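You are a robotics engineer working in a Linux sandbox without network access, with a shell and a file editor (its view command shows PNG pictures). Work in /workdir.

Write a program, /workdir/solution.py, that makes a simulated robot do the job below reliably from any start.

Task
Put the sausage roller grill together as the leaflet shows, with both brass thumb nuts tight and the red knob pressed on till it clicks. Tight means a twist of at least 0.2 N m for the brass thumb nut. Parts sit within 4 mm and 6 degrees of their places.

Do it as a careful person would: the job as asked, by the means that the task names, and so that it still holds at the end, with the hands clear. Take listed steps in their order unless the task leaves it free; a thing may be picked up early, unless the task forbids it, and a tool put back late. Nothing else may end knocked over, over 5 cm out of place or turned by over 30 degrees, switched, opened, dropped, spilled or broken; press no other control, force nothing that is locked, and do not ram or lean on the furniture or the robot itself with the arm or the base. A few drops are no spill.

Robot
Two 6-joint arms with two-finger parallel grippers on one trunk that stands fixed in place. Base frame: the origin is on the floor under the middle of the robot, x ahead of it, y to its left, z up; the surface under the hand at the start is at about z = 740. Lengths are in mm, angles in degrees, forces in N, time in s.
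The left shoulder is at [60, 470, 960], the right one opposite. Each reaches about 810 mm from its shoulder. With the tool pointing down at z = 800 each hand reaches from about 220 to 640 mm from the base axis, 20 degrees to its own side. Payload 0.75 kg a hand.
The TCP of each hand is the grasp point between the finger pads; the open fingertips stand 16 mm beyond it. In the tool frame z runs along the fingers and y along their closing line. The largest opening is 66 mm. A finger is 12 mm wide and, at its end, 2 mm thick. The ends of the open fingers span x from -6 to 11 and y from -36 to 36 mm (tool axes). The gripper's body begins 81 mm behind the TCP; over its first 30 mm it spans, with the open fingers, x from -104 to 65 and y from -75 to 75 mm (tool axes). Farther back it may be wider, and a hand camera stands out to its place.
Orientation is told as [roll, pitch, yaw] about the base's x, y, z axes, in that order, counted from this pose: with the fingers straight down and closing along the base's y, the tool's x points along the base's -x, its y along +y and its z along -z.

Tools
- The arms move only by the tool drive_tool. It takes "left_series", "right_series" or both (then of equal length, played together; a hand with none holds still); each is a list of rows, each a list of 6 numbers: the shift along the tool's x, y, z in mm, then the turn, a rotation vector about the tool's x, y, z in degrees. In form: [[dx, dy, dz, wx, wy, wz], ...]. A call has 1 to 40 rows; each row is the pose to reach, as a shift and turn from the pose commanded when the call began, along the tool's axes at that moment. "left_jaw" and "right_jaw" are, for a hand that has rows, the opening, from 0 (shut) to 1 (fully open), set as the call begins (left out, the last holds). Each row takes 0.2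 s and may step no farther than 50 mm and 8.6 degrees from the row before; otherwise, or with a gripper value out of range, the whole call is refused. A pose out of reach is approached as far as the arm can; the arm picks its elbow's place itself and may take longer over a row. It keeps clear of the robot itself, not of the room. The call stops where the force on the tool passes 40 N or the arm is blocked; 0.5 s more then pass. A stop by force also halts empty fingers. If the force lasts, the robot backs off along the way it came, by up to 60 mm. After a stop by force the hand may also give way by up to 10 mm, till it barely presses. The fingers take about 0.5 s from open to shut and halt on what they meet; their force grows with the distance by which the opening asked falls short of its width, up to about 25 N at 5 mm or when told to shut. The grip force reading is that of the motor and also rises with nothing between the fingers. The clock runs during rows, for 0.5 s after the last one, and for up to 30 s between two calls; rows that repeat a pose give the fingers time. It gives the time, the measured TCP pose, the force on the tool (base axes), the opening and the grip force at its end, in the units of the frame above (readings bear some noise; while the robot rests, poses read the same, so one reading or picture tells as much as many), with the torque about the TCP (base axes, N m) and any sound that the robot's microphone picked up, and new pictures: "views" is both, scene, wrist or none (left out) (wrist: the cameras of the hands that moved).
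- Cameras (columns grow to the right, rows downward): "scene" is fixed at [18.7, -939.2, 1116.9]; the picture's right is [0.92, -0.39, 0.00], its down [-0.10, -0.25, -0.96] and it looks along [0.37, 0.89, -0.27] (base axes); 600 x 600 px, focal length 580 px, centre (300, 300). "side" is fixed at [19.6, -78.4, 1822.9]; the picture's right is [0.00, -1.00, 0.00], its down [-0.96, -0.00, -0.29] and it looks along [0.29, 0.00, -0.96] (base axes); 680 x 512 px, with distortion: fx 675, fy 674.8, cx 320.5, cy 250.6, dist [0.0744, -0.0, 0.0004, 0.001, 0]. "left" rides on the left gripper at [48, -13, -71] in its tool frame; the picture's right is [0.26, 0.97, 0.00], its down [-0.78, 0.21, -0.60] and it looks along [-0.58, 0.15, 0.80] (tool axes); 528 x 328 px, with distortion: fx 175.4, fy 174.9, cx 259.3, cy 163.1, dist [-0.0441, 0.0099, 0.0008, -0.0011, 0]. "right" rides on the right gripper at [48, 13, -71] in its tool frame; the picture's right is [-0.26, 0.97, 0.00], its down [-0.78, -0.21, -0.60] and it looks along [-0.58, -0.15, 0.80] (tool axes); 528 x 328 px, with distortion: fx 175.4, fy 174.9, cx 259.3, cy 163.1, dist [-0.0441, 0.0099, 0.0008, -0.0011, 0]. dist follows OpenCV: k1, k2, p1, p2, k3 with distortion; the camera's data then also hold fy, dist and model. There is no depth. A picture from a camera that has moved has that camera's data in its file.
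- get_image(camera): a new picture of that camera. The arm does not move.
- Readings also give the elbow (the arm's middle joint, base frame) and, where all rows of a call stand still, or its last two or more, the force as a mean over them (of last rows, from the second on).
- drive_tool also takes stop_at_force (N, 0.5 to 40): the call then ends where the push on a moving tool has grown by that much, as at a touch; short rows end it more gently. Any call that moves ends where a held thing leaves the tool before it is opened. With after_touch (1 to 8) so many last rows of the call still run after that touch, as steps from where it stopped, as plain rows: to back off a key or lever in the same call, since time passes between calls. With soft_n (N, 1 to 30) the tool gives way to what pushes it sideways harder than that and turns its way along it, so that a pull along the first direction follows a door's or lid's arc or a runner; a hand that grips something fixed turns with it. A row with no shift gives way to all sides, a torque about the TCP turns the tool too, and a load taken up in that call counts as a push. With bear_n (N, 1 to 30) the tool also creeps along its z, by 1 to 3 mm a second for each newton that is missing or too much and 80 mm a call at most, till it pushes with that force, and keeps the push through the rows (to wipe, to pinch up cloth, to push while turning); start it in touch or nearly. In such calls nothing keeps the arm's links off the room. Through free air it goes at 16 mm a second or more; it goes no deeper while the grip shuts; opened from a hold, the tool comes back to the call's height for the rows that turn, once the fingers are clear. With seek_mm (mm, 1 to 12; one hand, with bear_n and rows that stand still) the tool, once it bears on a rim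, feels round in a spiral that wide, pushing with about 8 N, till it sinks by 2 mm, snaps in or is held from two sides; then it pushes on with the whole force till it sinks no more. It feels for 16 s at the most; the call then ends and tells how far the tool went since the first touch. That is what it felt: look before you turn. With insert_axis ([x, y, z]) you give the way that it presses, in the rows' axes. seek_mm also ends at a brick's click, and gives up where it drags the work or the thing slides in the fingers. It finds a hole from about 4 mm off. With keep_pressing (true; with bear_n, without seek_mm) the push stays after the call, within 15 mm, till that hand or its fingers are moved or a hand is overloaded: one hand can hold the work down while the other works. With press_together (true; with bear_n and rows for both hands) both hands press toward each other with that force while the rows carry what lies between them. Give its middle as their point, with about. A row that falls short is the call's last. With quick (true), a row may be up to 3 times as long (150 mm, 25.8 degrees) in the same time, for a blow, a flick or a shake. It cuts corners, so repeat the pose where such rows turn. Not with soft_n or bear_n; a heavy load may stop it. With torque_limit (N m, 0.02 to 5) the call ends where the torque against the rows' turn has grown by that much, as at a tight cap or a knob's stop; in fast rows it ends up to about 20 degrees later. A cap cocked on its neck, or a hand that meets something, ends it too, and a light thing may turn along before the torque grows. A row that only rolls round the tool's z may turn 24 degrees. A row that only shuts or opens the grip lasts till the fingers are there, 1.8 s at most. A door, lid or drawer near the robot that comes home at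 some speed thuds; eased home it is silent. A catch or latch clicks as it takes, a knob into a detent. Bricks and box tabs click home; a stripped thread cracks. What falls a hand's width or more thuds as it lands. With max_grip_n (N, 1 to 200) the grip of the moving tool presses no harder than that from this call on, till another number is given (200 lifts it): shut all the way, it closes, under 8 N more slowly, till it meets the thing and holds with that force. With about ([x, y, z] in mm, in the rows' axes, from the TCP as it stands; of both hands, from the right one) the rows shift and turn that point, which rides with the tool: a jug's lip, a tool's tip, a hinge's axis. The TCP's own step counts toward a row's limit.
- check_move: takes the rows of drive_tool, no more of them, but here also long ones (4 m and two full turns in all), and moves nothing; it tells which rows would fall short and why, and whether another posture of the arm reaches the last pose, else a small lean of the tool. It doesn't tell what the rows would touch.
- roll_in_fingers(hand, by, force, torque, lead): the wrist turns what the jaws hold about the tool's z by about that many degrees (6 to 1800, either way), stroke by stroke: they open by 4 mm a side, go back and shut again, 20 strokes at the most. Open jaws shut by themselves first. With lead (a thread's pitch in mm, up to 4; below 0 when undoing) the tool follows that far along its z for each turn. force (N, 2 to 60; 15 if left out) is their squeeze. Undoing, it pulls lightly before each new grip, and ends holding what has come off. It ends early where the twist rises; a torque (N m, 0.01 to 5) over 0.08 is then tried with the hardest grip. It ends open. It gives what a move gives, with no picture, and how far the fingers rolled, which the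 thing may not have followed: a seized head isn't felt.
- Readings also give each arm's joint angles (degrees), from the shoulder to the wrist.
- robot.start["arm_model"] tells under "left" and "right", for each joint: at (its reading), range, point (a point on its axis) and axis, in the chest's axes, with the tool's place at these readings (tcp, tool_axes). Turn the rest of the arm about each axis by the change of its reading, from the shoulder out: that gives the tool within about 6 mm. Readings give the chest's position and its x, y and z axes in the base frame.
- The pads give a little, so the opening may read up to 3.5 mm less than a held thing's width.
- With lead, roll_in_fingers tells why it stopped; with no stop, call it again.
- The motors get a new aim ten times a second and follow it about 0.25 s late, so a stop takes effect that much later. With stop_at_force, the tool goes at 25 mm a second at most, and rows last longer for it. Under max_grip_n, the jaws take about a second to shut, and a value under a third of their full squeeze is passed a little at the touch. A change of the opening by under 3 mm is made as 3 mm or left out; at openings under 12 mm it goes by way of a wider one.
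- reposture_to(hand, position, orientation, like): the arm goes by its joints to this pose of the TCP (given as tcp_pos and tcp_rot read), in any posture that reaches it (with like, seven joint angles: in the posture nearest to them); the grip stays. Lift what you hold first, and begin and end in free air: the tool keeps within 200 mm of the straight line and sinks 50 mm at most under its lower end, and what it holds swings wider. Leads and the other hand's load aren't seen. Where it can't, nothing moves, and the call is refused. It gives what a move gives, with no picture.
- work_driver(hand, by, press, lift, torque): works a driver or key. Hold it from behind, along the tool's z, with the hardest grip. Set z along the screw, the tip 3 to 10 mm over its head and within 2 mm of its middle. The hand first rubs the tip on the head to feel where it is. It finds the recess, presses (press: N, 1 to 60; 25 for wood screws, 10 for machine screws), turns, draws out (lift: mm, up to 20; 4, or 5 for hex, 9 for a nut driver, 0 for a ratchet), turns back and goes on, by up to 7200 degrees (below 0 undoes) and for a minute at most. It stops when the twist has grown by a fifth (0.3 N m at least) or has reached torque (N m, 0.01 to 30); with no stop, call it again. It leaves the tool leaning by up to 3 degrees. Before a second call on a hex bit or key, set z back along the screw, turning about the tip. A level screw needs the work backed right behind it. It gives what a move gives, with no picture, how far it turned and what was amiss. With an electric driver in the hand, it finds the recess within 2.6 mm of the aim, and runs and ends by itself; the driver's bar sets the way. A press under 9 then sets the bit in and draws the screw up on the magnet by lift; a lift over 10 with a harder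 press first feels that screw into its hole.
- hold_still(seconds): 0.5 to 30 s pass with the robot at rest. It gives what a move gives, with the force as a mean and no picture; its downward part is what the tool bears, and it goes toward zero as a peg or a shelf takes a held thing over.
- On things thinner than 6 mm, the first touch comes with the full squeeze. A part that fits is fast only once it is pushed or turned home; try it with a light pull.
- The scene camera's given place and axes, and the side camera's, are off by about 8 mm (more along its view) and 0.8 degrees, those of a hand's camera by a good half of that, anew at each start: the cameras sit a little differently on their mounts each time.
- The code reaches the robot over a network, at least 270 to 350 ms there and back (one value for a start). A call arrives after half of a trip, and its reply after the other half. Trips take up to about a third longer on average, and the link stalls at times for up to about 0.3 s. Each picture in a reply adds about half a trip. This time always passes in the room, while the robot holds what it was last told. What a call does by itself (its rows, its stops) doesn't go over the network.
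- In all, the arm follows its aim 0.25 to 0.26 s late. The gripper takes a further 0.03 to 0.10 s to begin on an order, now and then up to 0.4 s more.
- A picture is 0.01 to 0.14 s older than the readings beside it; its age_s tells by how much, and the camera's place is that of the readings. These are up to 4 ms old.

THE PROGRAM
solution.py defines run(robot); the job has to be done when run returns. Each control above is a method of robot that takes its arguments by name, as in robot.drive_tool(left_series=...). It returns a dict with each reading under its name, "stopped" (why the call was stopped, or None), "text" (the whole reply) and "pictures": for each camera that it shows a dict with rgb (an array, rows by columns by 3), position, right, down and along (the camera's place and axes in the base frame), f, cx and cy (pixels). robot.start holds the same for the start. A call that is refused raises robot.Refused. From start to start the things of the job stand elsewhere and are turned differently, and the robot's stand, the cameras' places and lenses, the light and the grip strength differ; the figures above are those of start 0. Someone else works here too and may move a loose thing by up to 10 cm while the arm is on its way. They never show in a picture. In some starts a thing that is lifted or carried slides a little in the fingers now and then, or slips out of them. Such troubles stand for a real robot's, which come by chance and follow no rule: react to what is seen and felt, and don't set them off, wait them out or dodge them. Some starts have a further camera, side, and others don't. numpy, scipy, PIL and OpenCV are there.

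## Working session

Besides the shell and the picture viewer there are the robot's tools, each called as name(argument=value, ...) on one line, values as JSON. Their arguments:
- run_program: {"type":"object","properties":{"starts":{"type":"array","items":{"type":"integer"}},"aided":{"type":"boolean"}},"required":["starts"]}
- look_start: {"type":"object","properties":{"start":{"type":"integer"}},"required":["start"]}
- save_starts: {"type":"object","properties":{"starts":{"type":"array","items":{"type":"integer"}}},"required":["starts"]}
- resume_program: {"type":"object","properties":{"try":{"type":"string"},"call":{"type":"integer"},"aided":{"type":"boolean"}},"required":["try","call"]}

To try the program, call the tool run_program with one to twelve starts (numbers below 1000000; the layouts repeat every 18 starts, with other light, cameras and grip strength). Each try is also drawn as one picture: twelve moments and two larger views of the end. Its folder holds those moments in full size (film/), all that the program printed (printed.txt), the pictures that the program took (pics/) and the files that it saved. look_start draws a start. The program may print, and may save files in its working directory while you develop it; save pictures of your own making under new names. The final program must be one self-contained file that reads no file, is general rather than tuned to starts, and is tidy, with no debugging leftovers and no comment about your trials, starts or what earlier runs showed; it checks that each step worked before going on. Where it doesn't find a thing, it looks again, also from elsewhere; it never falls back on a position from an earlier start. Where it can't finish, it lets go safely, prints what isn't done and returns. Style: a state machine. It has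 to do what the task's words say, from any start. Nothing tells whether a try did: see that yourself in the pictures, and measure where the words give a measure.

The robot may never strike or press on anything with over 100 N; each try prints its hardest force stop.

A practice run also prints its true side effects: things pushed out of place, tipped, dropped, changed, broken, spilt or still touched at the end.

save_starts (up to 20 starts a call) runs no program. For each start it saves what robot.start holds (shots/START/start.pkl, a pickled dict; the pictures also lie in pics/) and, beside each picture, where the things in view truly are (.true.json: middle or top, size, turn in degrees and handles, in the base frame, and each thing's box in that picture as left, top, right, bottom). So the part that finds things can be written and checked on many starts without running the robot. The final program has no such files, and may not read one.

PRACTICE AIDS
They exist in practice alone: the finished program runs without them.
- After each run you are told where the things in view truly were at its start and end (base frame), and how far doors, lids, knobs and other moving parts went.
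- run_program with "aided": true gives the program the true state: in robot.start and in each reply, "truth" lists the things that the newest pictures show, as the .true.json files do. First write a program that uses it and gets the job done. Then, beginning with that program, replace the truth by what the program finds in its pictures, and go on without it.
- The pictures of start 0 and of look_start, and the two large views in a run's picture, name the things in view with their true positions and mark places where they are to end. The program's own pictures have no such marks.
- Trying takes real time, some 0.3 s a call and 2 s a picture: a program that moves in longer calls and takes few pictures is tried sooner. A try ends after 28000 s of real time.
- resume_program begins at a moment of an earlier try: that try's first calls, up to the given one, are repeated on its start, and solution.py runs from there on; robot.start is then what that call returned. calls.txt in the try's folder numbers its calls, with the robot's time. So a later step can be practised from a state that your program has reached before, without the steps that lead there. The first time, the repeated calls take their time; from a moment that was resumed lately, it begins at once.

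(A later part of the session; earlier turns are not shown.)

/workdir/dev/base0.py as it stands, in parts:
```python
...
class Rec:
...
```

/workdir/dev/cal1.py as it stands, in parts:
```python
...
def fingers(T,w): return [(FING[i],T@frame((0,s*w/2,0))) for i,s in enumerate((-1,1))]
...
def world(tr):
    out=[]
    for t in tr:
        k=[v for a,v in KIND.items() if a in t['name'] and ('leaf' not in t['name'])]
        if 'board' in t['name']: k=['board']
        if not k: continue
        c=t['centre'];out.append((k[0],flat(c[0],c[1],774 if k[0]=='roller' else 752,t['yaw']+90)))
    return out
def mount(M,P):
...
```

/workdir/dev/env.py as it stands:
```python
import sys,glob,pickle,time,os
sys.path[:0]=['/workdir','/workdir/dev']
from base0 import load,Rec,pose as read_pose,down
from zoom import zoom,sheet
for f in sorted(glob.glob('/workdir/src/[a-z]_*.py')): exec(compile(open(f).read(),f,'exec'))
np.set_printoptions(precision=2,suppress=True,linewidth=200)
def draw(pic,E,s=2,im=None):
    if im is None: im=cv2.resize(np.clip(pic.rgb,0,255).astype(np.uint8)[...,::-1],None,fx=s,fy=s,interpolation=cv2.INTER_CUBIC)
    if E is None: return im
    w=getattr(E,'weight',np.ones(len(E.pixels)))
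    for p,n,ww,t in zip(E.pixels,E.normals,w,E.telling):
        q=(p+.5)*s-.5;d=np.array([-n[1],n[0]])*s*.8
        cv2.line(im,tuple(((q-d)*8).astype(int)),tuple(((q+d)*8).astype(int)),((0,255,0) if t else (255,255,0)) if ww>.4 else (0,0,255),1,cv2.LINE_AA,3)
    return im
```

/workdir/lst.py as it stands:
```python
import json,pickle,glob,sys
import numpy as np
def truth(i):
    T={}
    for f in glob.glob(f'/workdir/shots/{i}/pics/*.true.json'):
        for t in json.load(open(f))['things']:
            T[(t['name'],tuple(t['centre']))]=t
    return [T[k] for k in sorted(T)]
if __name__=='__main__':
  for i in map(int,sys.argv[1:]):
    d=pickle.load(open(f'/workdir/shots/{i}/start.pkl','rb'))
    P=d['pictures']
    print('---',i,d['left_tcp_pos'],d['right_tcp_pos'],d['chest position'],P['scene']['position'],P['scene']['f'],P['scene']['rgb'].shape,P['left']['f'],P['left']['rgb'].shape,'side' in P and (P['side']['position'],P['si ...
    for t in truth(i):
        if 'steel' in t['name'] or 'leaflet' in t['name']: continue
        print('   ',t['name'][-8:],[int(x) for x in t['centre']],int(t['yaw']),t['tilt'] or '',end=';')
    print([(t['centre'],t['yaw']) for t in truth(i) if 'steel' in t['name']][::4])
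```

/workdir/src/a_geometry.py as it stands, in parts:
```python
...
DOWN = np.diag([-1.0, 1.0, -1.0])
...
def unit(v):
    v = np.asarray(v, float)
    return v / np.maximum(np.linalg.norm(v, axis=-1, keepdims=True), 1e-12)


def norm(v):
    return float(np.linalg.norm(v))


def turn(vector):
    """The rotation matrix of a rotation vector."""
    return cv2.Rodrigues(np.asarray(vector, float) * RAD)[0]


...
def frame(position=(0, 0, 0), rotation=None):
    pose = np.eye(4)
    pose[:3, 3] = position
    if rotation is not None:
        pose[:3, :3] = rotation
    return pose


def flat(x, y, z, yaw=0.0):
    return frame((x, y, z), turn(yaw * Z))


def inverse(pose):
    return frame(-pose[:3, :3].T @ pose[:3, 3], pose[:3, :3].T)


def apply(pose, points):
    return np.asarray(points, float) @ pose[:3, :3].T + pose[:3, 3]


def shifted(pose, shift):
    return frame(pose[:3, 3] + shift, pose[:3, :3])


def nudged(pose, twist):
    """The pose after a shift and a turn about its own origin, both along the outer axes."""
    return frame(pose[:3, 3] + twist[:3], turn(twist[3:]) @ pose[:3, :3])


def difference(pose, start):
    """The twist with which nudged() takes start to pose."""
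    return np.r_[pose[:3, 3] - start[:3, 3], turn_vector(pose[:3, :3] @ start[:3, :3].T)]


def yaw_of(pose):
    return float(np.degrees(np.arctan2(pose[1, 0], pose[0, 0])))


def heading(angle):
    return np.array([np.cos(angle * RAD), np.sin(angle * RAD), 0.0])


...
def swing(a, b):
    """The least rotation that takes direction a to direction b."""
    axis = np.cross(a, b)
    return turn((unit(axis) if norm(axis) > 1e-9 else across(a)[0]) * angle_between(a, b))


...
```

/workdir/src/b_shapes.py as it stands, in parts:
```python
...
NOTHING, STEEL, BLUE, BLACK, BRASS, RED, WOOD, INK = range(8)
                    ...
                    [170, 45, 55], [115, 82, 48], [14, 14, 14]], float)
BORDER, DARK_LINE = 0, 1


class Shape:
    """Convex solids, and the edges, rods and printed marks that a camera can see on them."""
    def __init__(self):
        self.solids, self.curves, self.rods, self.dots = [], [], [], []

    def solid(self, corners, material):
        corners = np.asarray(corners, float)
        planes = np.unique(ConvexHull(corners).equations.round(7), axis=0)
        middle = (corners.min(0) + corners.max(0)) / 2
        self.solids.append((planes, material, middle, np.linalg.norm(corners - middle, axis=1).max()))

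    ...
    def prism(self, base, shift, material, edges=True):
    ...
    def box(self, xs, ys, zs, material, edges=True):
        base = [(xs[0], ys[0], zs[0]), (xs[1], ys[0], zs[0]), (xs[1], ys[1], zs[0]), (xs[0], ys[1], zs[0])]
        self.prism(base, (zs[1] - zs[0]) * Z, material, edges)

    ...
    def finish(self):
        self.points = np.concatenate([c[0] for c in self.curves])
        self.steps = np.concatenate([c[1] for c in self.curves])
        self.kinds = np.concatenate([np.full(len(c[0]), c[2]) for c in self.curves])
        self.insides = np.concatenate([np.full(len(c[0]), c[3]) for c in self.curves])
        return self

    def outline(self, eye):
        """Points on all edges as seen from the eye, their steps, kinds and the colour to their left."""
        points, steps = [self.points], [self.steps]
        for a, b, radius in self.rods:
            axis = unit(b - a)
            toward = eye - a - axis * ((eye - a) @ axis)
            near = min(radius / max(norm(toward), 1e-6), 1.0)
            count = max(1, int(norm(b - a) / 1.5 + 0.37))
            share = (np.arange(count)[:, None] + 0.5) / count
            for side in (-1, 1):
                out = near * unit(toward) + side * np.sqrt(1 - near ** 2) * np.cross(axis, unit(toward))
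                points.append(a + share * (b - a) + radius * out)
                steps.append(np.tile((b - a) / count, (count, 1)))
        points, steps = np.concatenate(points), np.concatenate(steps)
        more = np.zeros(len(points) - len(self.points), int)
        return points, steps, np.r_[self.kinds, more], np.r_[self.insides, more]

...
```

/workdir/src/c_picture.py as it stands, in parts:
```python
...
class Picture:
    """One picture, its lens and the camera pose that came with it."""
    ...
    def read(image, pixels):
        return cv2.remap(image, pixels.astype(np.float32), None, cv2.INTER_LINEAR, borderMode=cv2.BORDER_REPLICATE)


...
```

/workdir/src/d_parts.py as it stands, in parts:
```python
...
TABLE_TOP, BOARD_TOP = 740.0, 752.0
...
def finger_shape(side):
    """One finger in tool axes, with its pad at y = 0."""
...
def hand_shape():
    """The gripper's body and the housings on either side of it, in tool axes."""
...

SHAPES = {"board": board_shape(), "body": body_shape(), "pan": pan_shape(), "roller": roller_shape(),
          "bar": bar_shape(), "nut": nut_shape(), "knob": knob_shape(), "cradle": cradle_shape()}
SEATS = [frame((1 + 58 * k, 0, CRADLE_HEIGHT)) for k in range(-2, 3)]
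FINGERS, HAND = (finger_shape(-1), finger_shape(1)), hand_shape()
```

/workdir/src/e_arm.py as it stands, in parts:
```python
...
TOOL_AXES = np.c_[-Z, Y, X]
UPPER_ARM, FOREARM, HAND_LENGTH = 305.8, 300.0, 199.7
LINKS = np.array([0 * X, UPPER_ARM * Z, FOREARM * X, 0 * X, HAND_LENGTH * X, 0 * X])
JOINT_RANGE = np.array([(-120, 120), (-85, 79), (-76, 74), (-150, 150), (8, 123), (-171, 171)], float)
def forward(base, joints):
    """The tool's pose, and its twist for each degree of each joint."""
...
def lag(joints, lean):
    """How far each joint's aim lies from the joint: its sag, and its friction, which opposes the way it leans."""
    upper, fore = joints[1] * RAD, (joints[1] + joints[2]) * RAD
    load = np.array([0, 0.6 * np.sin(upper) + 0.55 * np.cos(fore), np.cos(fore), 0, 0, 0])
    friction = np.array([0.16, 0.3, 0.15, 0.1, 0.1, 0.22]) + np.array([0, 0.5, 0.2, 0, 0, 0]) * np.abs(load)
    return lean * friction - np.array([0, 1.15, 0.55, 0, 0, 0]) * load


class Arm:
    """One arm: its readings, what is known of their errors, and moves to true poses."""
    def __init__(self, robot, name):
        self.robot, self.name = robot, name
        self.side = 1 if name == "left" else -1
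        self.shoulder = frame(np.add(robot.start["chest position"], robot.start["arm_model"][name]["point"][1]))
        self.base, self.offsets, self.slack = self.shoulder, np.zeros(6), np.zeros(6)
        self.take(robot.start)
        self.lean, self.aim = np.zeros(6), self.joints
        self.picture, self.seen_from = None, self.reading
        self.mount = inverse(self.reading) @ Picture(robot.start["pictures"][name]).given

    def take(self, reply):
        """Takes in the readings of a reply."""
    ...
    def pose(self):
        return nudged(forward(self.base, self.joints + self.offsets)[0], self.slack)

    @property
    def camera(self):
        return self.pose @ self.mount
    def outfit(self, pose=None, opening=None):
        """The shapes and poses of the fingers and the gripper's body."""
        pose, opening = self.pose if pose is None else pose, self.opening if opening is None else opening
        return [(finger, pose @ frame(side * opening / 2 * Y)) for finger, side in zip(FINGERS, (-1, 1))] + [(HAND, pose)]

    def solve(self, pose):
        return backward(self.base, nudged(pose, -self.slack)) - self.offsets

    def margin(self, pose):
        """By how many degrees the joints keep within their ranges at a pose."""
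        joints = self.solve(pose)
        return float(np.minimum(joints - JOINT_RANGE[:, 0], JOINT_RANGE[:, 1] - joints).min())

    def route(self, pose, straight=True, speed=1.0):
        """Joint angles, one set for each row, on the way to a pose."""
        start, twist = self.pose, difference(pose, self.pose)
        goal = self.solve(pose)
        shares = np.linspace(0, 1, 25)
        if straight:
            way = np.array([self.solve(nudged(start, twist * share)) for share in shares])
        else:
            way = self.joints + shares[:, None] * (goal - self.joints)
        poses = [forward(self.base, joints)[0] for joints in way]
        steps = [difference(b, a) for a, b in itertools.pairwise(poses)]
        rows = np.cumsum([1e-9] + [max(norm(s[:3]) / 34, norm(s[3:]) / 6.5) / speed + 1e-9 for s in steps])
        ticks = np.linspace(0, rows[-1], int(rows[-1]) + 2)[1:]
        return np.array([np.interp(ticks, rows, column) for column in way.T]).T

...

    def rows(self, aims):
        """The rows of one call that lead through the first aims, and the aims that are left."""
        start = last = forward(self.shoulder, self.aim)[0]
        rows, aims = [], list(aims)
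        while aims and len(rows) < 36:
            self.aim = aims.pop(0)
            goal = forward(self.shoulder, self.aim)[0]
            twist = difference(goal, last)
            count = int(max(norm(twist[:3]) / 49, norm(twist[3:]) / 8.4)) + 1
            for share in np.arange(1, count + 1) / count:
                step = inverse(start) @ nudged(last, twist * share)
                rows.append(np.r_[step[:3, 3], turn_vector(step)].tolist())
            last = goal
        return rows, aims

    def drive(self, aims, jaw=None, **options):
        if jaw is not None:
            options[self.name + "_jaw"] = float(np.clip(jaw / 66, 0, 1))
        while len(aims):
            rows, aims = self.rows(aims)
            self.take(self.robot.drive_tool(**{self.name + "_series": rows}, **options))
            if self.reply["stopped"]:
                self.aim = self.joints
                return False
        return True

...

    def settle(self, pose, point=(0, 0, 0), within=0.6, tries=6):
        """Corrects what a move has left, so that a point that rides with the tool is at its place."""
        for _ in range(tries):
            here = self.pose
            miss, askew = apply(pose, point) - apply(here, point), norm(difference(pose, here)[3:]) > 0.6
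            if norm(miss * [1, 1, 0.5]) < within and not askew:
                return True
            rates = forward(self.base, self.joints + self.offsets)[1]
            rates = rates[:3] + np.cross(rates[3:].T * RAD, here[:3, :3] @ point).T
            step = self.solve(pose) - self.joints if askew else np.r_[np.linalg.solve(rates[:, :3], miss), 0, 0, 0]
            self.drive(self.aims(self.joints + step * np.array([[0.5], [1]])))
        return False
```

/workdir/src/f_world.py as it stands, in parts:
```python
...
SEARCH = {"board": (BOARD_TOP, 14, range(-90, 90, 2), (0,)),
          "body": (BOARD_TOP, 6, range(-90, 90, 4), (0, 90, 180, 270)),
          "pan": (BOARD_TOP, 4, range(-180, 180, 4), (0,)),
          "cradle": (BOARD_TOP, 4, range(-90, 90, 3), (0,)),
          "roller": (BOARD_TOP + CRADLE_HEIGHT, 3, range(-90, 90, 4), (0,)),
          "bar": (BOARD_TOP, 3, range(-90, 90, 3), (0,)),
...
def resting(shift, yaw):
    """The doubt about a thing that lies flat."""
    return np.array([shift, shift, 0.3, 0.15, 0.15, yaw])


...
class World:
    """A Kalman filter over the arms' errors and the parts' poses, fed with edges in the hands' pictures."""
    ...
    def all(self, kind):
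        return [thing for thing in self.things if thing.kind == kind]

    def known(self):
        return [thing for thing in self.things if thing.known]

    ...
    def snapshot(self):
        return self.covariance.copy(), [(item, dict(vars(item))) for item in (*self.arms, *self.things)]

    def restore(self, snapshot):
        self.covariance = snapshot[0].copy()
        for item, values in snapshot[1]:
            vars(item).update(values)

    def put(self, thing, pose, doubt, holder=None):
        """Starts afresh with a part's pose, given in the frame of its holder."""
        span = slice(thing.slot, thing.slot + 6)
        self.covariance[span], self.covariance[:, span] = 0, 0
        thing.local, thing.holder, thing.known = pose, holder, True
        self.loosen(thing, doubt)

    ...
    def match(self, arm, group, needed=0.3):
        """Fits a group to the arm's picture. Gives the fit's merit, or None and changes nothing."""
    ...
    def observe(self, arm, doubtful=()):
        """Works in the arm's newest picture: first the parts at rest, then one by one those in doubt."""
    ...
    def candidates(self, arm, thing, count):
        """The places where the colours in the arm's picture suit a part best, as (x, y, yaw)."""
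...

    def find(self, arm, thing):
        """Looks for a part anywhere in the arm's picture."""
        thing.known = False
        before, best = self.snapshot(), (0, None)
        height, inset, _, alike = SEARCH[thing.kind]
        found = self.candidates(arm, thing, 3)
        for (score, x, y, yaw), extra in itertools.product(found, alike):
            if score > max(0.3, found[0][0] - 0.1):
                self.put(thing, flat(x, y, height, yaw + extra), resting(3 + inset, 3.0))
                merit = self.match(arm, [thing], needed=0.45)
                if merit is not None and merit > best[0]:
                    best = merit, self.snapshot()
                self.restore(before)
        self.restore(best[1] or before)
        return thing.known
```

View /workdir/tmp/a.png

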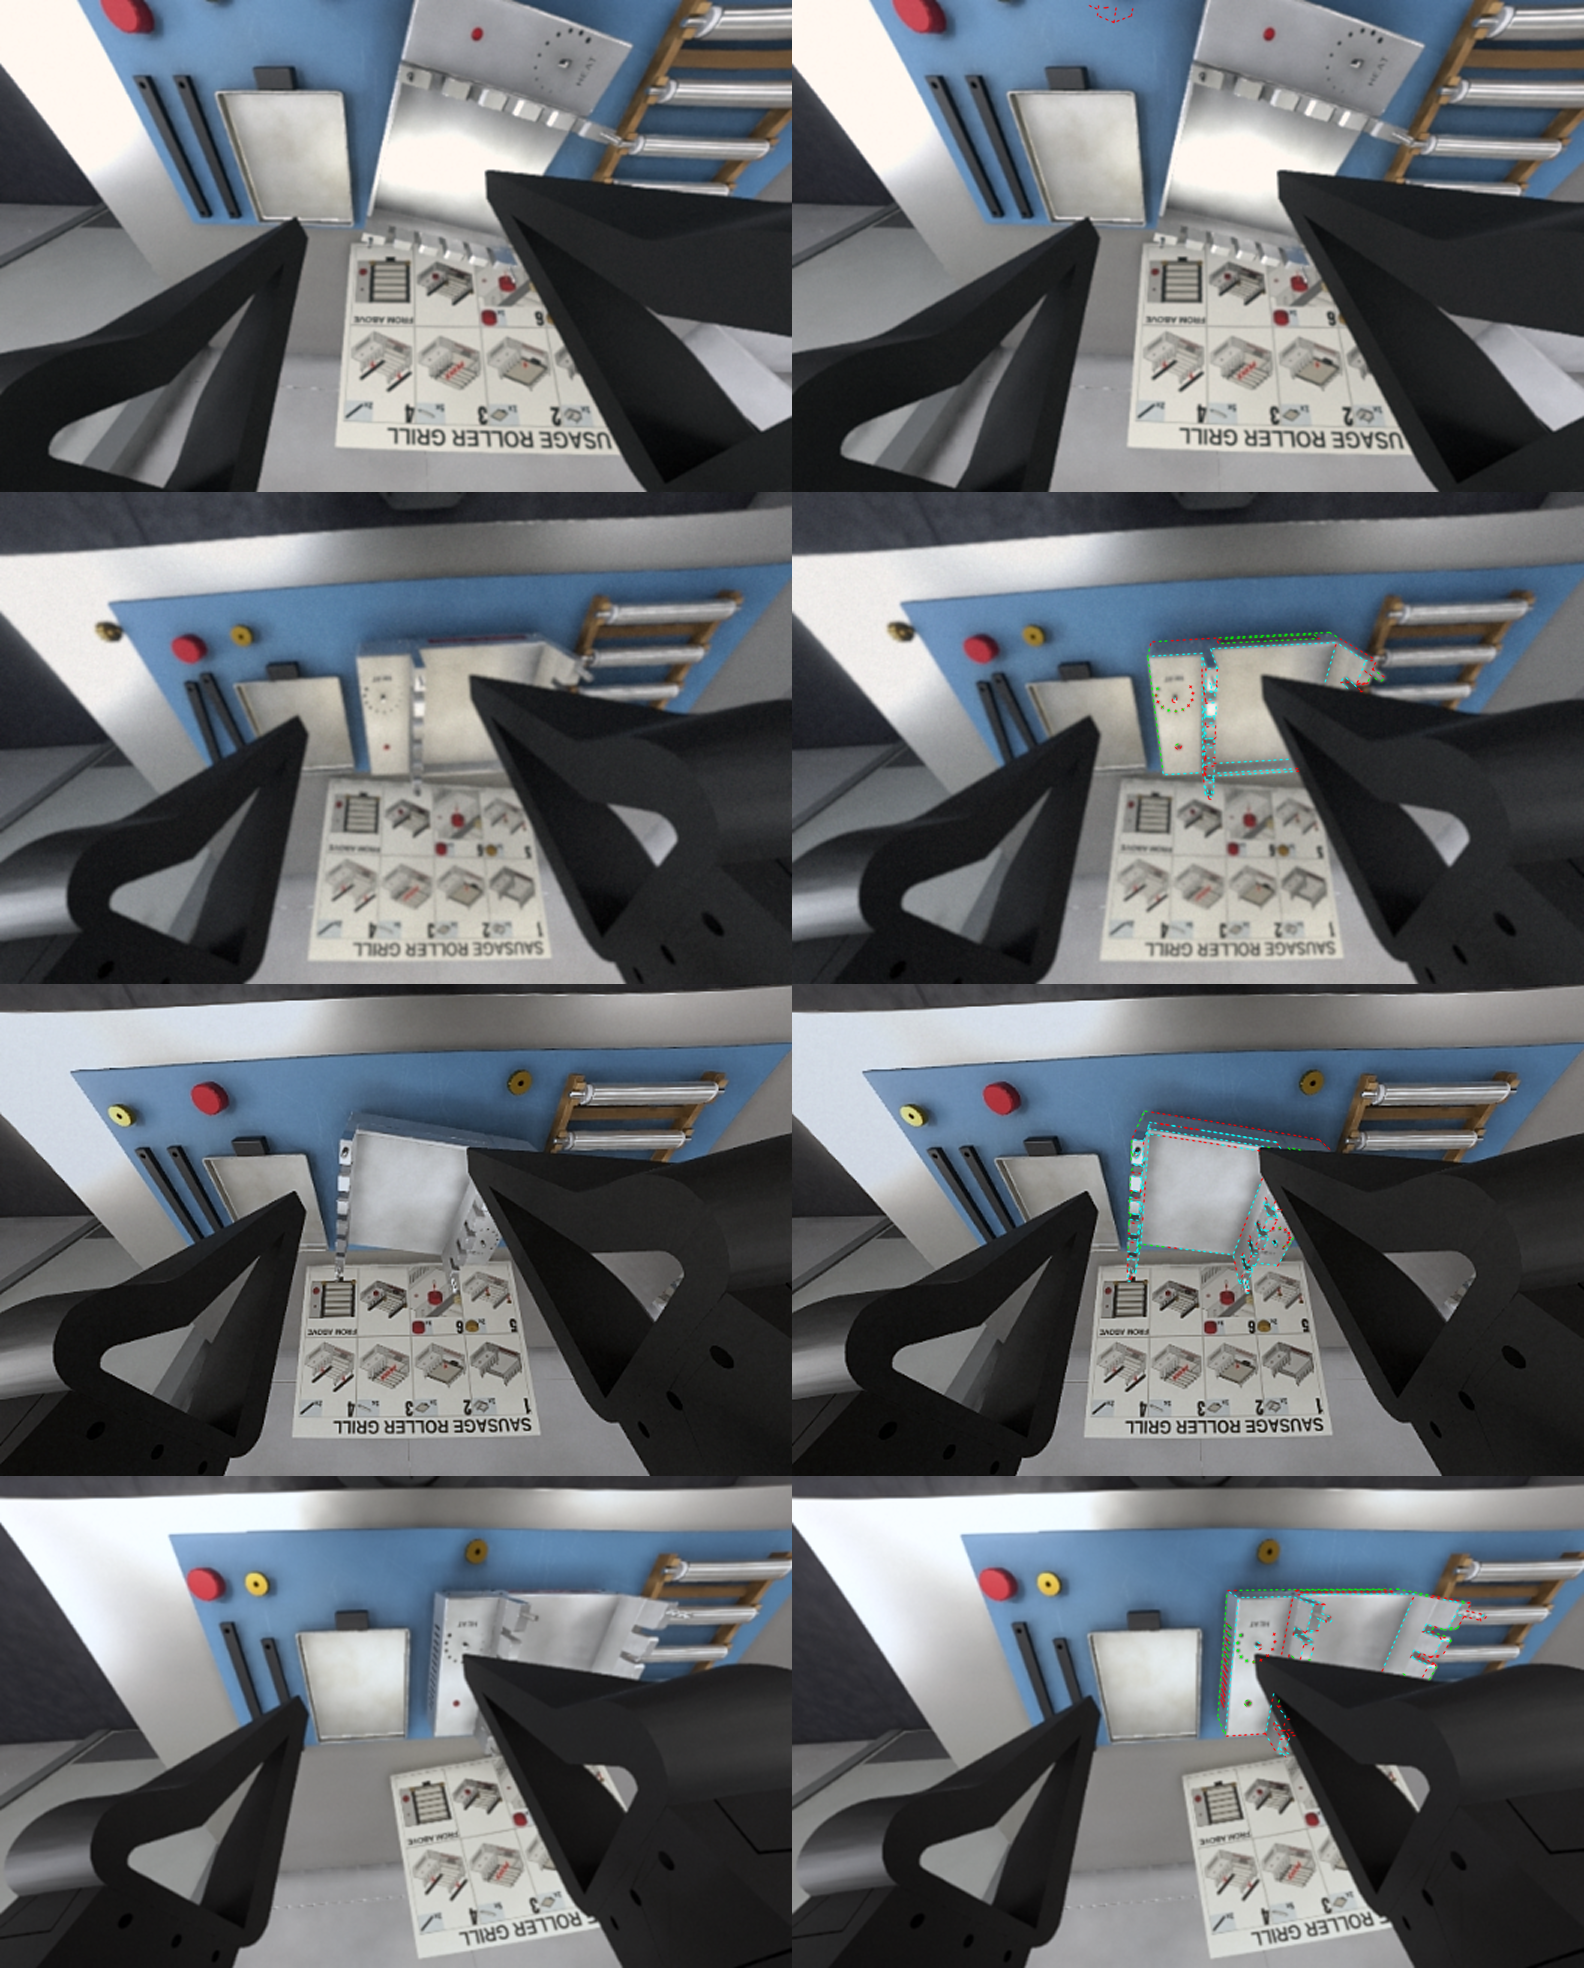

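```bash
cd /workdir && python3 - <<'EOF'
from lst import truth
import numpy as np
for i in range(18):
    T=truth(i);b=[t for t in T if 'board' in t['name']][0];l=[t for t in T if 'leaflet' in t['name']]
    print(i,[(np.subtract(t['centre'],b['centre']).astype(int).tolist(),t['yaw'],t['size']) for t in l][:1],[t['name'] for t in T if not any(k in t['name'] for k in('board','leaflet','nut','bar','pan','knob','roller'))])
print([t for t in truth(3) if 'nut' in t['name']][0])
print([t for t in truth(3) if 'leaflet' in t['name']][0])
EOF
cat runs/011_start7/printed.txt | head; ls runs/011_start7
```

```text
0 [([282, 46, 127], -88.0, [420.0, 193.0, 265.0])] []
1 [] []
2 [] []
3 [] []
4 [] []
5 [] []
6 [] []
7 [] []
8 [] []
9 [] []
10 [] []
11 [] []
12 [([296, -53, 127], -93.0, [420.0, 193.0, 265.0])] []
13 [([296, 31, 127], -94.0, [420.0, 193.0, 265.0])] []
14 [([316, 37, 127], -93.0, [420.0, 193.0, 265.0])] []
15 [] []
16 [] []
17 [] []
{'name': 'brass thumb nut', 'centre': [282.0, -82.0, 753.0], 'size': [27.0, 27.0, 16.0], 'yaw': 88.0, 'tilt': 90, 'foot_top_z': [737.0, 770.0]}
calls.txt
film
film.png
log.pkl
pics
printed.txt
solution.pyTraceback (most recent call last):
  File "<stdin>", line 7, in <module>
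IndexError: list index out of range
```

```bash
cd /workdir && python3 - <<'EOF'
import re
p='src/b_shapes.py';s=open(p).read()
s=s.replace('''BORDER, DARK_LINE = 0, 1
''','''BORDER, DARK_LINE = 0, 1
FAR = 30.0
''')
s=s.replace('''        self.solids, self.curves, self.rods, self.dots = [], [], [], []
''','''        self.solids, self.curves, self.rods, self.skin = [], [], [], []
''')
s=s.replace('''        planes = np.unique(ConvexHull(corners).equations.round(7), axis=0)
        middle''','''        hull = ConvexHull(corners)
        planes = np.unique(hull.equations.round(7), axis=0)
        for a, b in {tuple(sorted(pair)) for face in hull.simplices for pair in itertools.combinations(face, 2)}:
            self.skin.append(np.linspace(corners[a], corners[b], min(int(norm(corners[b] - corners[a]) / 5), 40) + 2))
        middle''')
s=s.replace('''        self.insides = np.concatenate([np.full(len(c[0]), c[3]) for c in self.curves])
        return self
''','''        self.insides = np.concatenate([np.full(len(c[0]), c[3]) for c in self.curves])
        skin = np.concatenate(self.skin)
        self.skin = skin[np.unique((skin / 2).round(), axis=0, return_index=True)[1]]
        self.low, self.high = skin.min(0), skin.max(0)
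        return self

    def gap(self, points):
        """How near the nearest of the points comes, up to FAR; below zero where one lies inside."""
        points = points[((points > self.low - FAR) & (points < self.high + FAR)).all(1)]
        if not len(points):
            return FAR
        return min(FAR, *((points @ planes[:, :3].T + planes[:, 3]).max(1).min() for planes, *_ in self.solids))
''')
s+='''

def gap_between(these, those):
    """The least gap, up to FAR, between two lists of (shape, pose) pairs."""
    least = FAR
    for (first, first_pose), (second, second_pose) in itertools.product(these, those):
        relative = inverse(second_pose) @ first_pose
        if second.gap_to_box(apply(relative, (first.low + first.high) / 2)) < norm(first.high - first.low) / 2 + least:
            least = min(least, second.gap(apply(relative, first.skin)), first.gap(apply(inverse(relative), second.skin)))
    return least
'''
s=s.replace('''    def outline(self, eye):''','''    def gap_to_box(self, point):
        return norm(point - np.clip(point, self.low, self.high))

    def outline(self, eye):''')
open(p,'w').write(s)

p='src/d_parts.py';s=open(p).read()
s=s.replace('''SHAPES = {"board"''','''def room_shape():
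    """The table, and the room behind the board where the leaflet leans, in the board's frame."""
    shape, table = Shape(), TABLE_TOP - BOARD_TOP
    shape.box((-600, 600), (-900, 900), (table - 100, table), NOTHING)
    shape.prism([(180, -330, table), (420, -330, table), (420, -330, 260), (290, -330, 260)], 660 * Y, NOTHING)
    return shape.finish()


SHAPES = {"board"''')
s=s.replace("FINGERS, HAND = (finger_shape(-1), finger_shape(1)), hand_shape()","FINGERS, HAND, ROOM = (finger_shape(-1), finger_shape(1)), hand_shape(), room_shape()")
open(p,'w').write(s)

p='src/e_arm.py';s=open(p).read()
a=s.index('    def route(self');b=s.index('    def rows(self')
s=s[:a]+'''    def placed(self, joints):
        """The true pose of the tool at some joint readings."""
        return nudged(forward(self.base, joints + self.offsets)[0], self.slack)

    def route(self, start, pose, straight=True, speed=1.0):
        """Joint angles, one set for each row, on the way from some joint angles to a pose."""
        here, shares = self.placed(start), np.linspace(0, 1, 25)
        if straight:
            twist = difference(pose, here)
            way = np.array([start] + [self.solve(nudged(here, twist * share)) for share in shares[1:]])
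        else:
            way = start + shares[:, None] * (self.solve(pose) - start)
        way = np.clip(way, *JOINT_RANGE.T)
        steps = [difference(b, a) for a, b in itertools.pairwise(self.placed(joints) for joints in way)]
        rows = np.cumsum([1e-9] + [max(norm(s[:3]) / 34, norm(s[3:]) / 6.5) / speed + 1e-9 for s in steps])
        ticks = np.linspace(0, rows[-1], int(rows[-1]) + 2)[1:]
        return list(np.array([np.interp(ticks, rows, column) for column in way.T]).T)

    def begin(self):
        """The joint angles that a move starts from: in touch with something, those that it was last sent to."""
        if not self.touching:
            self.goal = self.joints
            self.aim = self.goal + lag(self.goal, self.lean)
        return self.goal

    def aims(self, way):
        """The aims that lead the joints along a way in spite of sag and friction."""
        aims = []
        for goal in way:
            moves = np.abs(goal - self.goal) > 0.03
            self.lean, self.goal = np.where(moves, np.sign(goal - self.goal), self.lean), np.where(moves, goal, self.goal)
            aims.append(self.goal + lag(self.goal, self.lean))
        return aims

'''+s[b:]
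a=s.index('    def drive(self');b=s.index('    def settle(self')
s=s[:a]+'''    def call(self, control, **arguments):
        reply = getattr(self.robot, control)(**arguments)
        for arm in (self, self.partner):
            arm.take(reply)
        if reply["stopped"]:
            self.goal = self.aim = self.joints
        return not reply["stopped"]

    def follow(self, way, jaw=None, **options):
        """Leads the joints along a way, and tells whether nothing stopped them."""
        if jaw is not None:
            options[self.name + "_jaw"] = float(np.clip(jaw / OPEN, 0, 1))
        aims = self.aims(way)
        while aims:
            rows, aims = self.rows(aims)
            if not self.call("drive_tool", **{self.name + "_series": rows}, **options):
                return False
        return True

    def move(self, *poses, speed=1.0, **options):
        """Goes through true poses on straight lines."""
        way = [self.begin()]
        for pose in poses:
            way += self.route(way[-1], pose, speed=speed)
        return self.follow(way[1:], **options)

    def grip(self, opening, rows=3, **options):
        return self.follow([self.begin()] * rows, jaw=opening, **options)

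'''+s[b:]
s=s.replace('''            self.drive(self.aims(self.joints + step * np.array([[0.5], [1]])))''','''            self.follow(self.begin() + step * np.array([[0.5], [1]]))''')
s=s.replace('''        self.lean, self.aim = np.zeros(6), self.joints
''','''        self.lean, self.goal, self.aim, self.touching = np.zeros(6), self.joints, self.joints, False
        self.partner = None
''')
s=s.replace('''        return nudged(forward(self.base, self.joints + self.offsets)[0], self.slack)

    @property
    def camera''','''        return self.placed(self.joints)

    @property
    def camera''')
s=s.replace("UPPER_ARM, FOREARM, HAND_LENGTH = 305.8, 300.0, 199.7","UPPER_ARM, FOREARM, HAND_LENGTH, OPEN = 305.8, 300.0, 199.7, 66.0")
open(p,'w').write(s)

p='src/a_geometry.py';s=open(p).read()
s+='''

def pointing(yaw, tilt=0.0, azimuth=0.0):
    """A tool that points down with some yaw, and then leans so that its tip swings toward an azimuth."""
    return turn(tilt * heading(azimuth - 90)) @ turn(yaw * Z) @ DOWN
'''
open(p,'w').write(s)

p='src/f_world.py';s=open(p).read()
s=s.replace('''"body": (BOARD_TOP, 6, range(-90, 90, 4), (0, 90, 180, 270)),''','''"body": (BOARD_TOP, 6, range(-90, 90, 6), range(0, 360, 15)),''')
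a=s.index('    def find(self')
s=s[:a]+'''    def find(self, arm, thing):
        """Looks for a part anywhere in the arm's picture."""
        thing.known = False
        before, best = self.snapshot(), (-np.inf, None)
        height, inset, _, alike = SEARCH[thing.kind]
        found = self.candidates(arm, thing, 3)
        doubt, needed = (resting(20, 6), 0.36) if thing.kind == "body" else (resting(3 + inset, 3), 0.45)
        for (score, x, y, yaw), extra in itertools.product(found, alike):
            if score > max(0.3, found[0][0] - 0.1):
                self.put(thing, flat(x, y, height, yaw + extra), doubt)
                merit = self.match(arm, [thing], needed)
                if merit is not None and merit > best[0]:
                    best = merit, self.snapshot()
                self.restore(before)
        self.restore(best[1] or before)
        return thing.known
'''
open(p,'w').write(s)
EOF
cat > src/g_cell.py <<'EOF'


# ---------------------------------------------------------------- looking and travelling

KINDS = ["board", "cradle"] + ["roller"] * 5 + ["knob", "nut", "nut", "bar", "bar", "pan", "body"]
TRAVEL_FLOOR = BOARD_TOP + 165
SIGHT = unit([-0.19, 0, 1])


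class Trouble(Exception):
    """A step did not work out."""


class Cell:
    """Both arms in the world that they know."""

    def __init__(self, robot):
        self.left, self.right = self.arms = Arm(robot, "left"), Arm(robot, "right")
        self.left.partner, self.right.partner = self.right, self.left
        self.world = World(self.arms, KINDS)
        self.board, self.cradle, self.body = (self.world.all(kind)[0] for kind in ("board", "cradle", "body"))

    def load(self, arm):
        return next((thing for thing in self.world.things if thing.holder is arm), None)

    def clearance(self, arm, pose, opening, ignore=()):
        """The least gap that the hand would leave to the things around it."""
        others = [(thing.shape, thing.pose) for thing in self.world.known() if thing not in ignore and thing.holder is not arm]
        return gap_between(arm.outfit(pose, opening), others + [(ROOM, self.board.pose)] * self.board.known)

    def travel(self, arm, pose, **options):
        """Goes up, over everything on the board, and down to a pose."""
        def raised(pose):
            load = [(thing.shape, pose @ thing.local) for thing in self.world.things if thing.holder is arm]
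            lowest = min(apply(place, shape.skin)[:, 2].min() for shape, place in arm.outfit(pose) + load)
            return shifted(pose, max(0.0, TRAVEL_FLOOR - lowest) * Z)

        way = [arm.begin()]
        for goal, straight in ((raised(arm.pose), True), (raised(pose), False), (pose, True)):
            if norm(difference(goal, arm.placed(way[-1]))) > 0.5:
                way += arm.route(way[-1], goal, straight)
        if not arm.follow(way[1:], **options):
            raise Trouble(f"the {arm.name} arm was stopped on its way")

    def viewpoint(self, arm, target, distance):
        """The steepest pose from which a target shows clear of the fingers."""
        azimuth = yaw_of(frame(rotation=swing(X, (target - arm.shoulder[:3, 3]) * [1, 1, 0])))
        for tilt in range(-4, 70, 4):
            rotation = pointing(-15 * arm.side, tilt, azimuth * (tilt > 0))
            pose = frame(target - rotation @ (distance * SIGHT + arm.mount[:3, 3]), rotation)
            if arm.margin(pose) > 8:
                break
        return pose

    def look(self, arm, *doubtful):
        """Takes a picture, and tells whether the doubtful parts were seen in it."""
        arm.picture = Picture(arm.robot.get_image(camera=arm.name)["pictures"][arm.name])
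        self.world.observe(arm, doubtful)
        return all(thing.agreement > 0.3 for thing in doubtful)
EOF
cat > solution.py <<'EOF'
import sys;sys.path.insert(0,'/workdir/dev')
from env import *
def run(robot):
    robot=Rec(robot)
    C=Cell(robot);L,R=C.arms
    C.travel(L,frame((260,200,1100),pointing(-15,6)))
    C.travel(R,frame((260,-140,1100),pointing(15,6)))
    C.look(R);print(C.world.find(R,C.board),C.board.position,C.board.agreement)
    C.look(L)
    for A,x,y,d in [(L,0,290,330),(R,0,-330,380),(R,-100,-400,300),(R,90,-400,300),(R,0,-20,400),(R,-130,-100,300),(L,-130,120,300),(L,0,20,400)]:
        if A is L and y<200: C.travel(R,frame((300,-330,1050),pointing(15,6)))
        if A is R and y>-200: C.travel(L,frame((300,330,1050),pointing(-15,6)))
        C.travel(A,C.viewpoint(A,apply(C.board.pose,(x,y,0)),d));C.look(A)
EOF
cd dev; python3 -c "
from env import *
print({k:len(v.skin) for k,v in SHAPES.items()},len(HAND.skin),len(FINGERS[0].skin),len(ROOM.skin))
t=time.time()
for i in range(20): g=gap_between([(HAND,frame((0,0,100),DOWN)),(FINGERS[0],frame((0,0,100),DOWN)),(FINGERS[1],frame((0,0,100),DOWN))],[(SHAPES['body'],np.eye(4)),(ROOM,np.eye(4))])
print(g,(time.time()-t)/20)"
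```

```text
{'board': 552, 'body': 3244, 'pan': 1175, 'roller': 1197, 'bar': 334, 'nut': 250, 'knob': 286, 'cradle': 1811} 961 373 1347
24.07142857142857 0.0017888307571411132
```

run_program(starts=[0,3,4,11,16])

```text
start 0: the program ran to its end; ended at 34 s after 24 calls; force stops 0; side effects: none; picture: runs/012_start0/film.png
truly, at the start (base frame, mm): roller grill body middle [412.0, -67.0, 818.0], turned 167.0 degrees; grease pan middle [448.0, -295.0, 762.0], turned -90.0 degrees; steel roller middle [295.0, 215.0, 774.0], turned -90.0 degrees; steel roller middle [353.0, 215.0, 774.0], turned -90.0 degrees; steel roller middle [411.0, 215.0, 774.0], turned -90.0 degrees; steel roller middle [469.0, 215.0, 774.0], turned -90.0 degrees; steel roller middle [527.0, 215.0, 774.0], turned -90.0 degrees; black keeper bar middle [450.0, -412.0, 757.0], turned -90.0 degrees; black keeper bar middle [450.0, -462.0, 757.0], turned -90.0 degrees; brass thumb nut middle [266.0, -227.0, 760.0], turned -48.0 degrees; brass thumb nut middle [272.0, -346.0, 760.0], turned 149.0 degrees; red heat knob middle [293.0, -439.0, 763.0], turned -131.0 degrees; roller cradle middle [410.0, 215.0, 764.0], turned -90.0 degrees; blue prep board middle [410.0, -60.0, 746.0], turned -90.0 degrees; roller grill leaflet middle [692.0, -14.0, 873.0], turned -88.0 degrees
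truly, at the end (base frame, mm): roller grill body middle [412.0, -67.0, 818.0], turned 167.0 degrees; grease pan middle [448.0, -295.0, 762.0], turned -90.0 degrees; steel roller middle [295.0, 215.0, 774.0], turned -90.0 degrees; steel roller middle [353.0, 215.0, 774.0], turned -90.0 degrees; steel roller middle [411.0, 215.0, 774.0], turned -90.0 degrees; steel roller middle [469.0, 215.0, 774.0], turned -90.0 degrees; steel roller middle [527.0, 215.0, 774.0], turned -90.0 degrees; black keeper bar middle [450.0, -412.0, 757.0], turned -90.0 degrees; black keeper bar middle [450.0, -462.0, 757.0], turned -90.0 degrees; brass thumb nut middle [266.0, -227.0, 760.0], turned -48.0 degrees; brass thumb nut middle [272.0, -346.0, 760.0], turned 149.0 degrees; red heat knob middle [293.0, -439.0, 763.0], turned -131.0 degrees; blue prep board middle [410.0, -60.0, 746.0], turned -90.0 degrees; roller cradle middle [410.0, 215.0, 764.0], turned -90.0 degrees; roller grill leaflet middle [692.0, -14.0, 873.0], turned -88.0 degrees
True [402.2  -55.17 751.99] 0.7620595162466154

start 3: the program ran to its end; ended at 36 s after 24 calls; force stops 0; side effects: none; picture: runs/012_start3/film.png
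truly, at the start (base frame, mm): roller grill body middle [466.0, -63.0, 818.0], turned -91.0 degrees; grease pan middle [490.0, -298.0, 762.0], turned -91.0 degrees; steel roller middle [345.0, 215.0, 774.0], turned -91.0 degrees; steel roller middle [403.0, 214.0, 774.0], turned -91.0 degrees; steel roller middle [461.0, 213.0, 774.0], turned -91.0 degrees; steel roller middle [519.0, 212.0, 774.0], turned -91.0 degrees; steel roller middle [577.0, 211.0, 774.0], turned -91.0 degrees; black keeper bar middle [450.0, -419.0, 757.0], turned 87.0 degrees; black keeper bar middle [489.0, -465.0, 757.0], turned -91.0 degrees; brass thumb nut middle [282.0, -82.0, 753.0], turned 88.0 degrees; brass thumb nut middle [333.0, -320.0, 760.0], turned -91.0 degrees; red heat knob middle [331.0, -369.0, 763.0], turned -16.0 degrees; roller cradle middle [460.0, 213.0, 764.0], turned -91.0 degrees; blue prep board middle [456.0, -62.0, 746.0], turned -91.0 degrees
truly, at the end (base frame, mm): roller grill body middle [466.0, -63.0, 818.0], turned -91.0 degrees; grease pan middle [490.0, -298.0, 762.0], turned -91.0 degrees; steel roller middle [345.0, 215.0, 774.0], turned -91.0 degrees; steel roller middle [403.0, 214.0, 774.0], turned -91.0 degrees; steel roller middle [461.0, 213.0, 774.0], turned -91.0 degrees; steel roller middle [519.0, 212.0, 774.0], turned -91.0 degrees; steel roller middle [577.0, 211.0, 774.0], turned -91.0 degrees; black keeper bar middle [450.0, -419.0, 757.0], turned 87.0 degrees; black keeper bar middle [489.0, -465.0, 757.0], turned -91.0 degrees; brass thumb nut middle [282.0, -82.0, 753.0], turned 88.0 degrees; brass thumb nut middle [333.0, -320.0, 760.0], turned -91.0 degrees; red heat knob middle [331.0, -369.0, 763.0], turned -16.0 degrees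; blue prep board middle [456.0, -62.0, 746.0], turned -91.0 degrees; roller cradle middle [460.0, 213.0, 764.0], turned -91.0 degrees
True [463.21 -53.47 752.  ] 0.6911389245539826

start 4: the program ran to its end; ended at 36 s after 24 calls; force stops 0; side effects: none; picture: runs/012_start4/film.png
truly, at the start (base frame, mm): roller grill body middle [461.0, -111.0, 818.0], turned -90.0 degrees; grease pan middle [489.0, -346.0, 762.0], turned -90.0 degrees; steel roller middle [337.0, 165.0, 774.0], turned -90.0 degrees; steel roller middle [395.0, 165.0, 774.0], turned -90.0 degrees; steel roller middle [453.0, 164.0, 774.0], turned -90.0 degrees; steel roller middle [511.0, 164.0, 774.0], turned -90.0 degrees; steel roller middle [569.0, 164.0, 774.0], turned -90.0 degrees; black keeper bar middle [599.0, -468.0, 757.0], turned -94.0 degrees; black keeper bar middle [490.0, -513.0, 757.0], turned -90.0 degrees; brass thumb nut middle [308.0, -251.0, 760.0], turned -76.0 degrees; brass thumb nut middle [352.0, -363.0, 760.0], turned 82.0 degrees; red heat knob middle [338.0, -499.0, 763.0], turned -147.0 degrees; blue prep board middle [451.0, -111.0, 746.0], turned -90.0 degrees; roller cradle middle [452.0, 164.0, 764.0], turned -90.0 degrees
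truly, at the end (base frame, mm): roller grill body middle [461.0, -111.0, 818.0], turned -90.0 degrees; grease pan middle [489.0, -346.0, 762.0], turned -90.0 degrees; steel roller middle [337.0, 165.0, 774.0], turned -90.0 degrees; steel roller middle [395.0, 165.0, 774.0], turned -90.0 degrees; steel roller middle [453.0, 164.0, 774.0], turned -90.0 degrees; steel roller middle [511.0, 164.0, 774.0], turned -90.0 degrees; steel roller middle [569.0, 164.0, 774.0], turned -90.0 degrees; black keeper bar middle [599.0, -468.0, 757.0], turned -94.0 degrees; black keeper bar middle [490.0, -513.0, 757.0], turned -90.0 degrees; brass thumb nut middle [308.0, -251.0, 760.0], turned -76.0 degrees; brass thumb nut middle [352.0, -363.0, 760.0], turned 82.0 degrees; red heat knob middle [338.0, -499.0, 763.0], turned -147.0 degrees; blue prep board middle [451.0, -111.0, 746.0], turned -90.0 degrees; roller cradle middle [452.0, 164.0, 764.0], turned -90.0 degrees; roller grill leaflet middle [762.0, -36.0, 873.0], turned -83.0 degrees
True [449.34 -83.05 752.  ] 0.6961288426799768

start 11: the program ran to its end; ended at 34 s after 24 calls; force stops 0; side effects: none; picture: runs/012_start11/film.png
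truly, at the start (base frame, mm): roller grill body middle [438.0, -54.0, 818.0], turned 26.0 degrees; grease pan middle [498.0, -295.0, 762.0], turned -90.0 degrees; steel roller middle [345.0, 215.0, 774.0], turned -90.0 degrees; steel roller middle [403.0, 215.0, 774.0], turned -90.0 degrees; steel roller middle [461.0, 215.0, 774.0], turned -90.0 degrees; steel roller middle [519.0, 215.0, 774.0], turned -90.0 degrees; steel roller middle [577.0, 215.0, 774.0], turned -90.0 degrees; black keeper bar middle [500.0, -412.0, 757.0], turned -90.0 degrees; black keeper bar middle [491.0, -463.0, 757.0], turned -90.0 degrees; brass thumb nut middle [320.0, -235.0, 760.0], turned -142.0 degrees; brass thumb nut middle [342.0, -320.0, 760.0], turned -90.0 degrees; red heat knob middle [345.0, -395.0, 763.0], turned -90.0 degrees; blue prep board middle [460.0, -60.0, 746.0], turned -90.0 degrees; roller cradle middle [460.0, 215.0, 764.0], turned -90.0 degrees
truly, at the end (base frame, mm): roller grill body middle [438.0, -54.0, 818.0], turned 26.0 degrees; grease pan middle [498.0, -295.0, 762.0], turned -90.0 degrees; steel roller middle [345.0, 215.0, 774.0], turned -90.0 degrees; steel roller middle [403.0, 215.0, 774.0], turned -90.0 degrees; steel roller middle [461.0, 215.0, 774.0], turned -90.0 degrees; steel roller middle [519.0, 215.0, 774.0], turned -90.0 degrees; steel roller middle [577.0, 215.0, 774.0], turned -90.0 degrees; black keeper bar middle [500.0, -412.0, 757.0], turned -90.0 degrees; black keeper bar middle [491.0, -463.0, 757.0], turned -90.0 degrees; brass thumb nut middle [320.0, -235.0, 760.0], turned -142.0 degrees; brass thumb nut middle [342.0, -320.0, 760.0], turned -90.0 degrees; red heat knob middle [345.0, -395.0, 763.0], turned -90.0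 degrees; blue prep board middle [460.0, -60.0, 746.0], turned -90.0 degrees; roller cradle middle [460.0, 215.0, 764.0], turned -90.0 degrees
True [464.28 -87.88 751.99] 0.7414522993804752

start 16: the program ran to its end; ended at 38 s after 24 calls; force stops 0; side effects: none; picture: runs/012_start16/film.png
truly, at the start (base frame, mm): roller grill body middle [534.0, -161.0, 818.0], turned -93.0 degrees; grease pan middle [548.0, -395.0, 762.0], turned -90.0 degrees; steel roller middle [395.0, 115.0, 774.0], turned -90.0 degrees; steel roller middle [453.0, 115.0, 774.0], turned -90.0 degrees; steel roller middle [511.0, 115.0, 774.0], turned -90.0 degrees; steel roller middle [569.0, 115.0, 774.0], turned -90.0 degrees; steel roller middle [627.0, 115.0, 774.0], turned -90.0 degrees; black keeper bar middle [550.0, -512.0, 757.0], turned -90.0 degrees; black keeper bar middle [550.0, -562.0, 757.0], turned -90.0 degrees; brass thumb nut middle [341.0, -169.0, 752.0], turned -151.0 degrees; brass thumb nut middle [376.0, -427.0, 760.0], turned -146.0 degrees; red heat knob middle [365.0, -501.0, 763.0], turned 44.0 degrees; roller cradle middle [510.0, 115.0, 764.0], turned -90.0 degrees; blue prep board middle [510.0, -160.0, 746.0], turned -90.0 degrees
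truly, at the end (base frame, mm): roller grill body middle [534.0, -161.0, 818.0], turned -93.0 degrees; grease pan middle [548.0, -395.0, 762.0], turned -90.0 degrees; steel roller middle [395.0, 115.0, 774.0], turned -90.0 degrees; steel roller middle [453.0, 115.0, 774.0], turned -90.0 degrees; steel roller middle [511.0, 115.0, 774.0], turned -90.0 degrees; steel roller middle [569.0, 115.0, 774.0], turned -90.0 degrees; steel roller middle [627.0, 115.0, 774.0], turned -90.0 degrees; black keeper bar middle [550.0, -512.0, 757.0], turned -90.0 degrees; black keeper bar middle [550.0, -562.0, 757.0], turned -90.0 degrees; brass thumb nut middle [341.0, -169.0, 752.0], turned -151.0 degrees; brass thumb nut middle [376.0, -427.0, 760.0], turned -146.0 degrees; red heat knob middle [365.0, -501.0, 763.0], turned 44.0 degrees; roller cradle middle [510.0, 115.0, 764.0], turned -90.0 degrees; blue prep board middle [510.0, -160.0, 746.0], turned -90.0 degrees
True [ 506.94 -134.09  751.99] 0.6627465660291939
```

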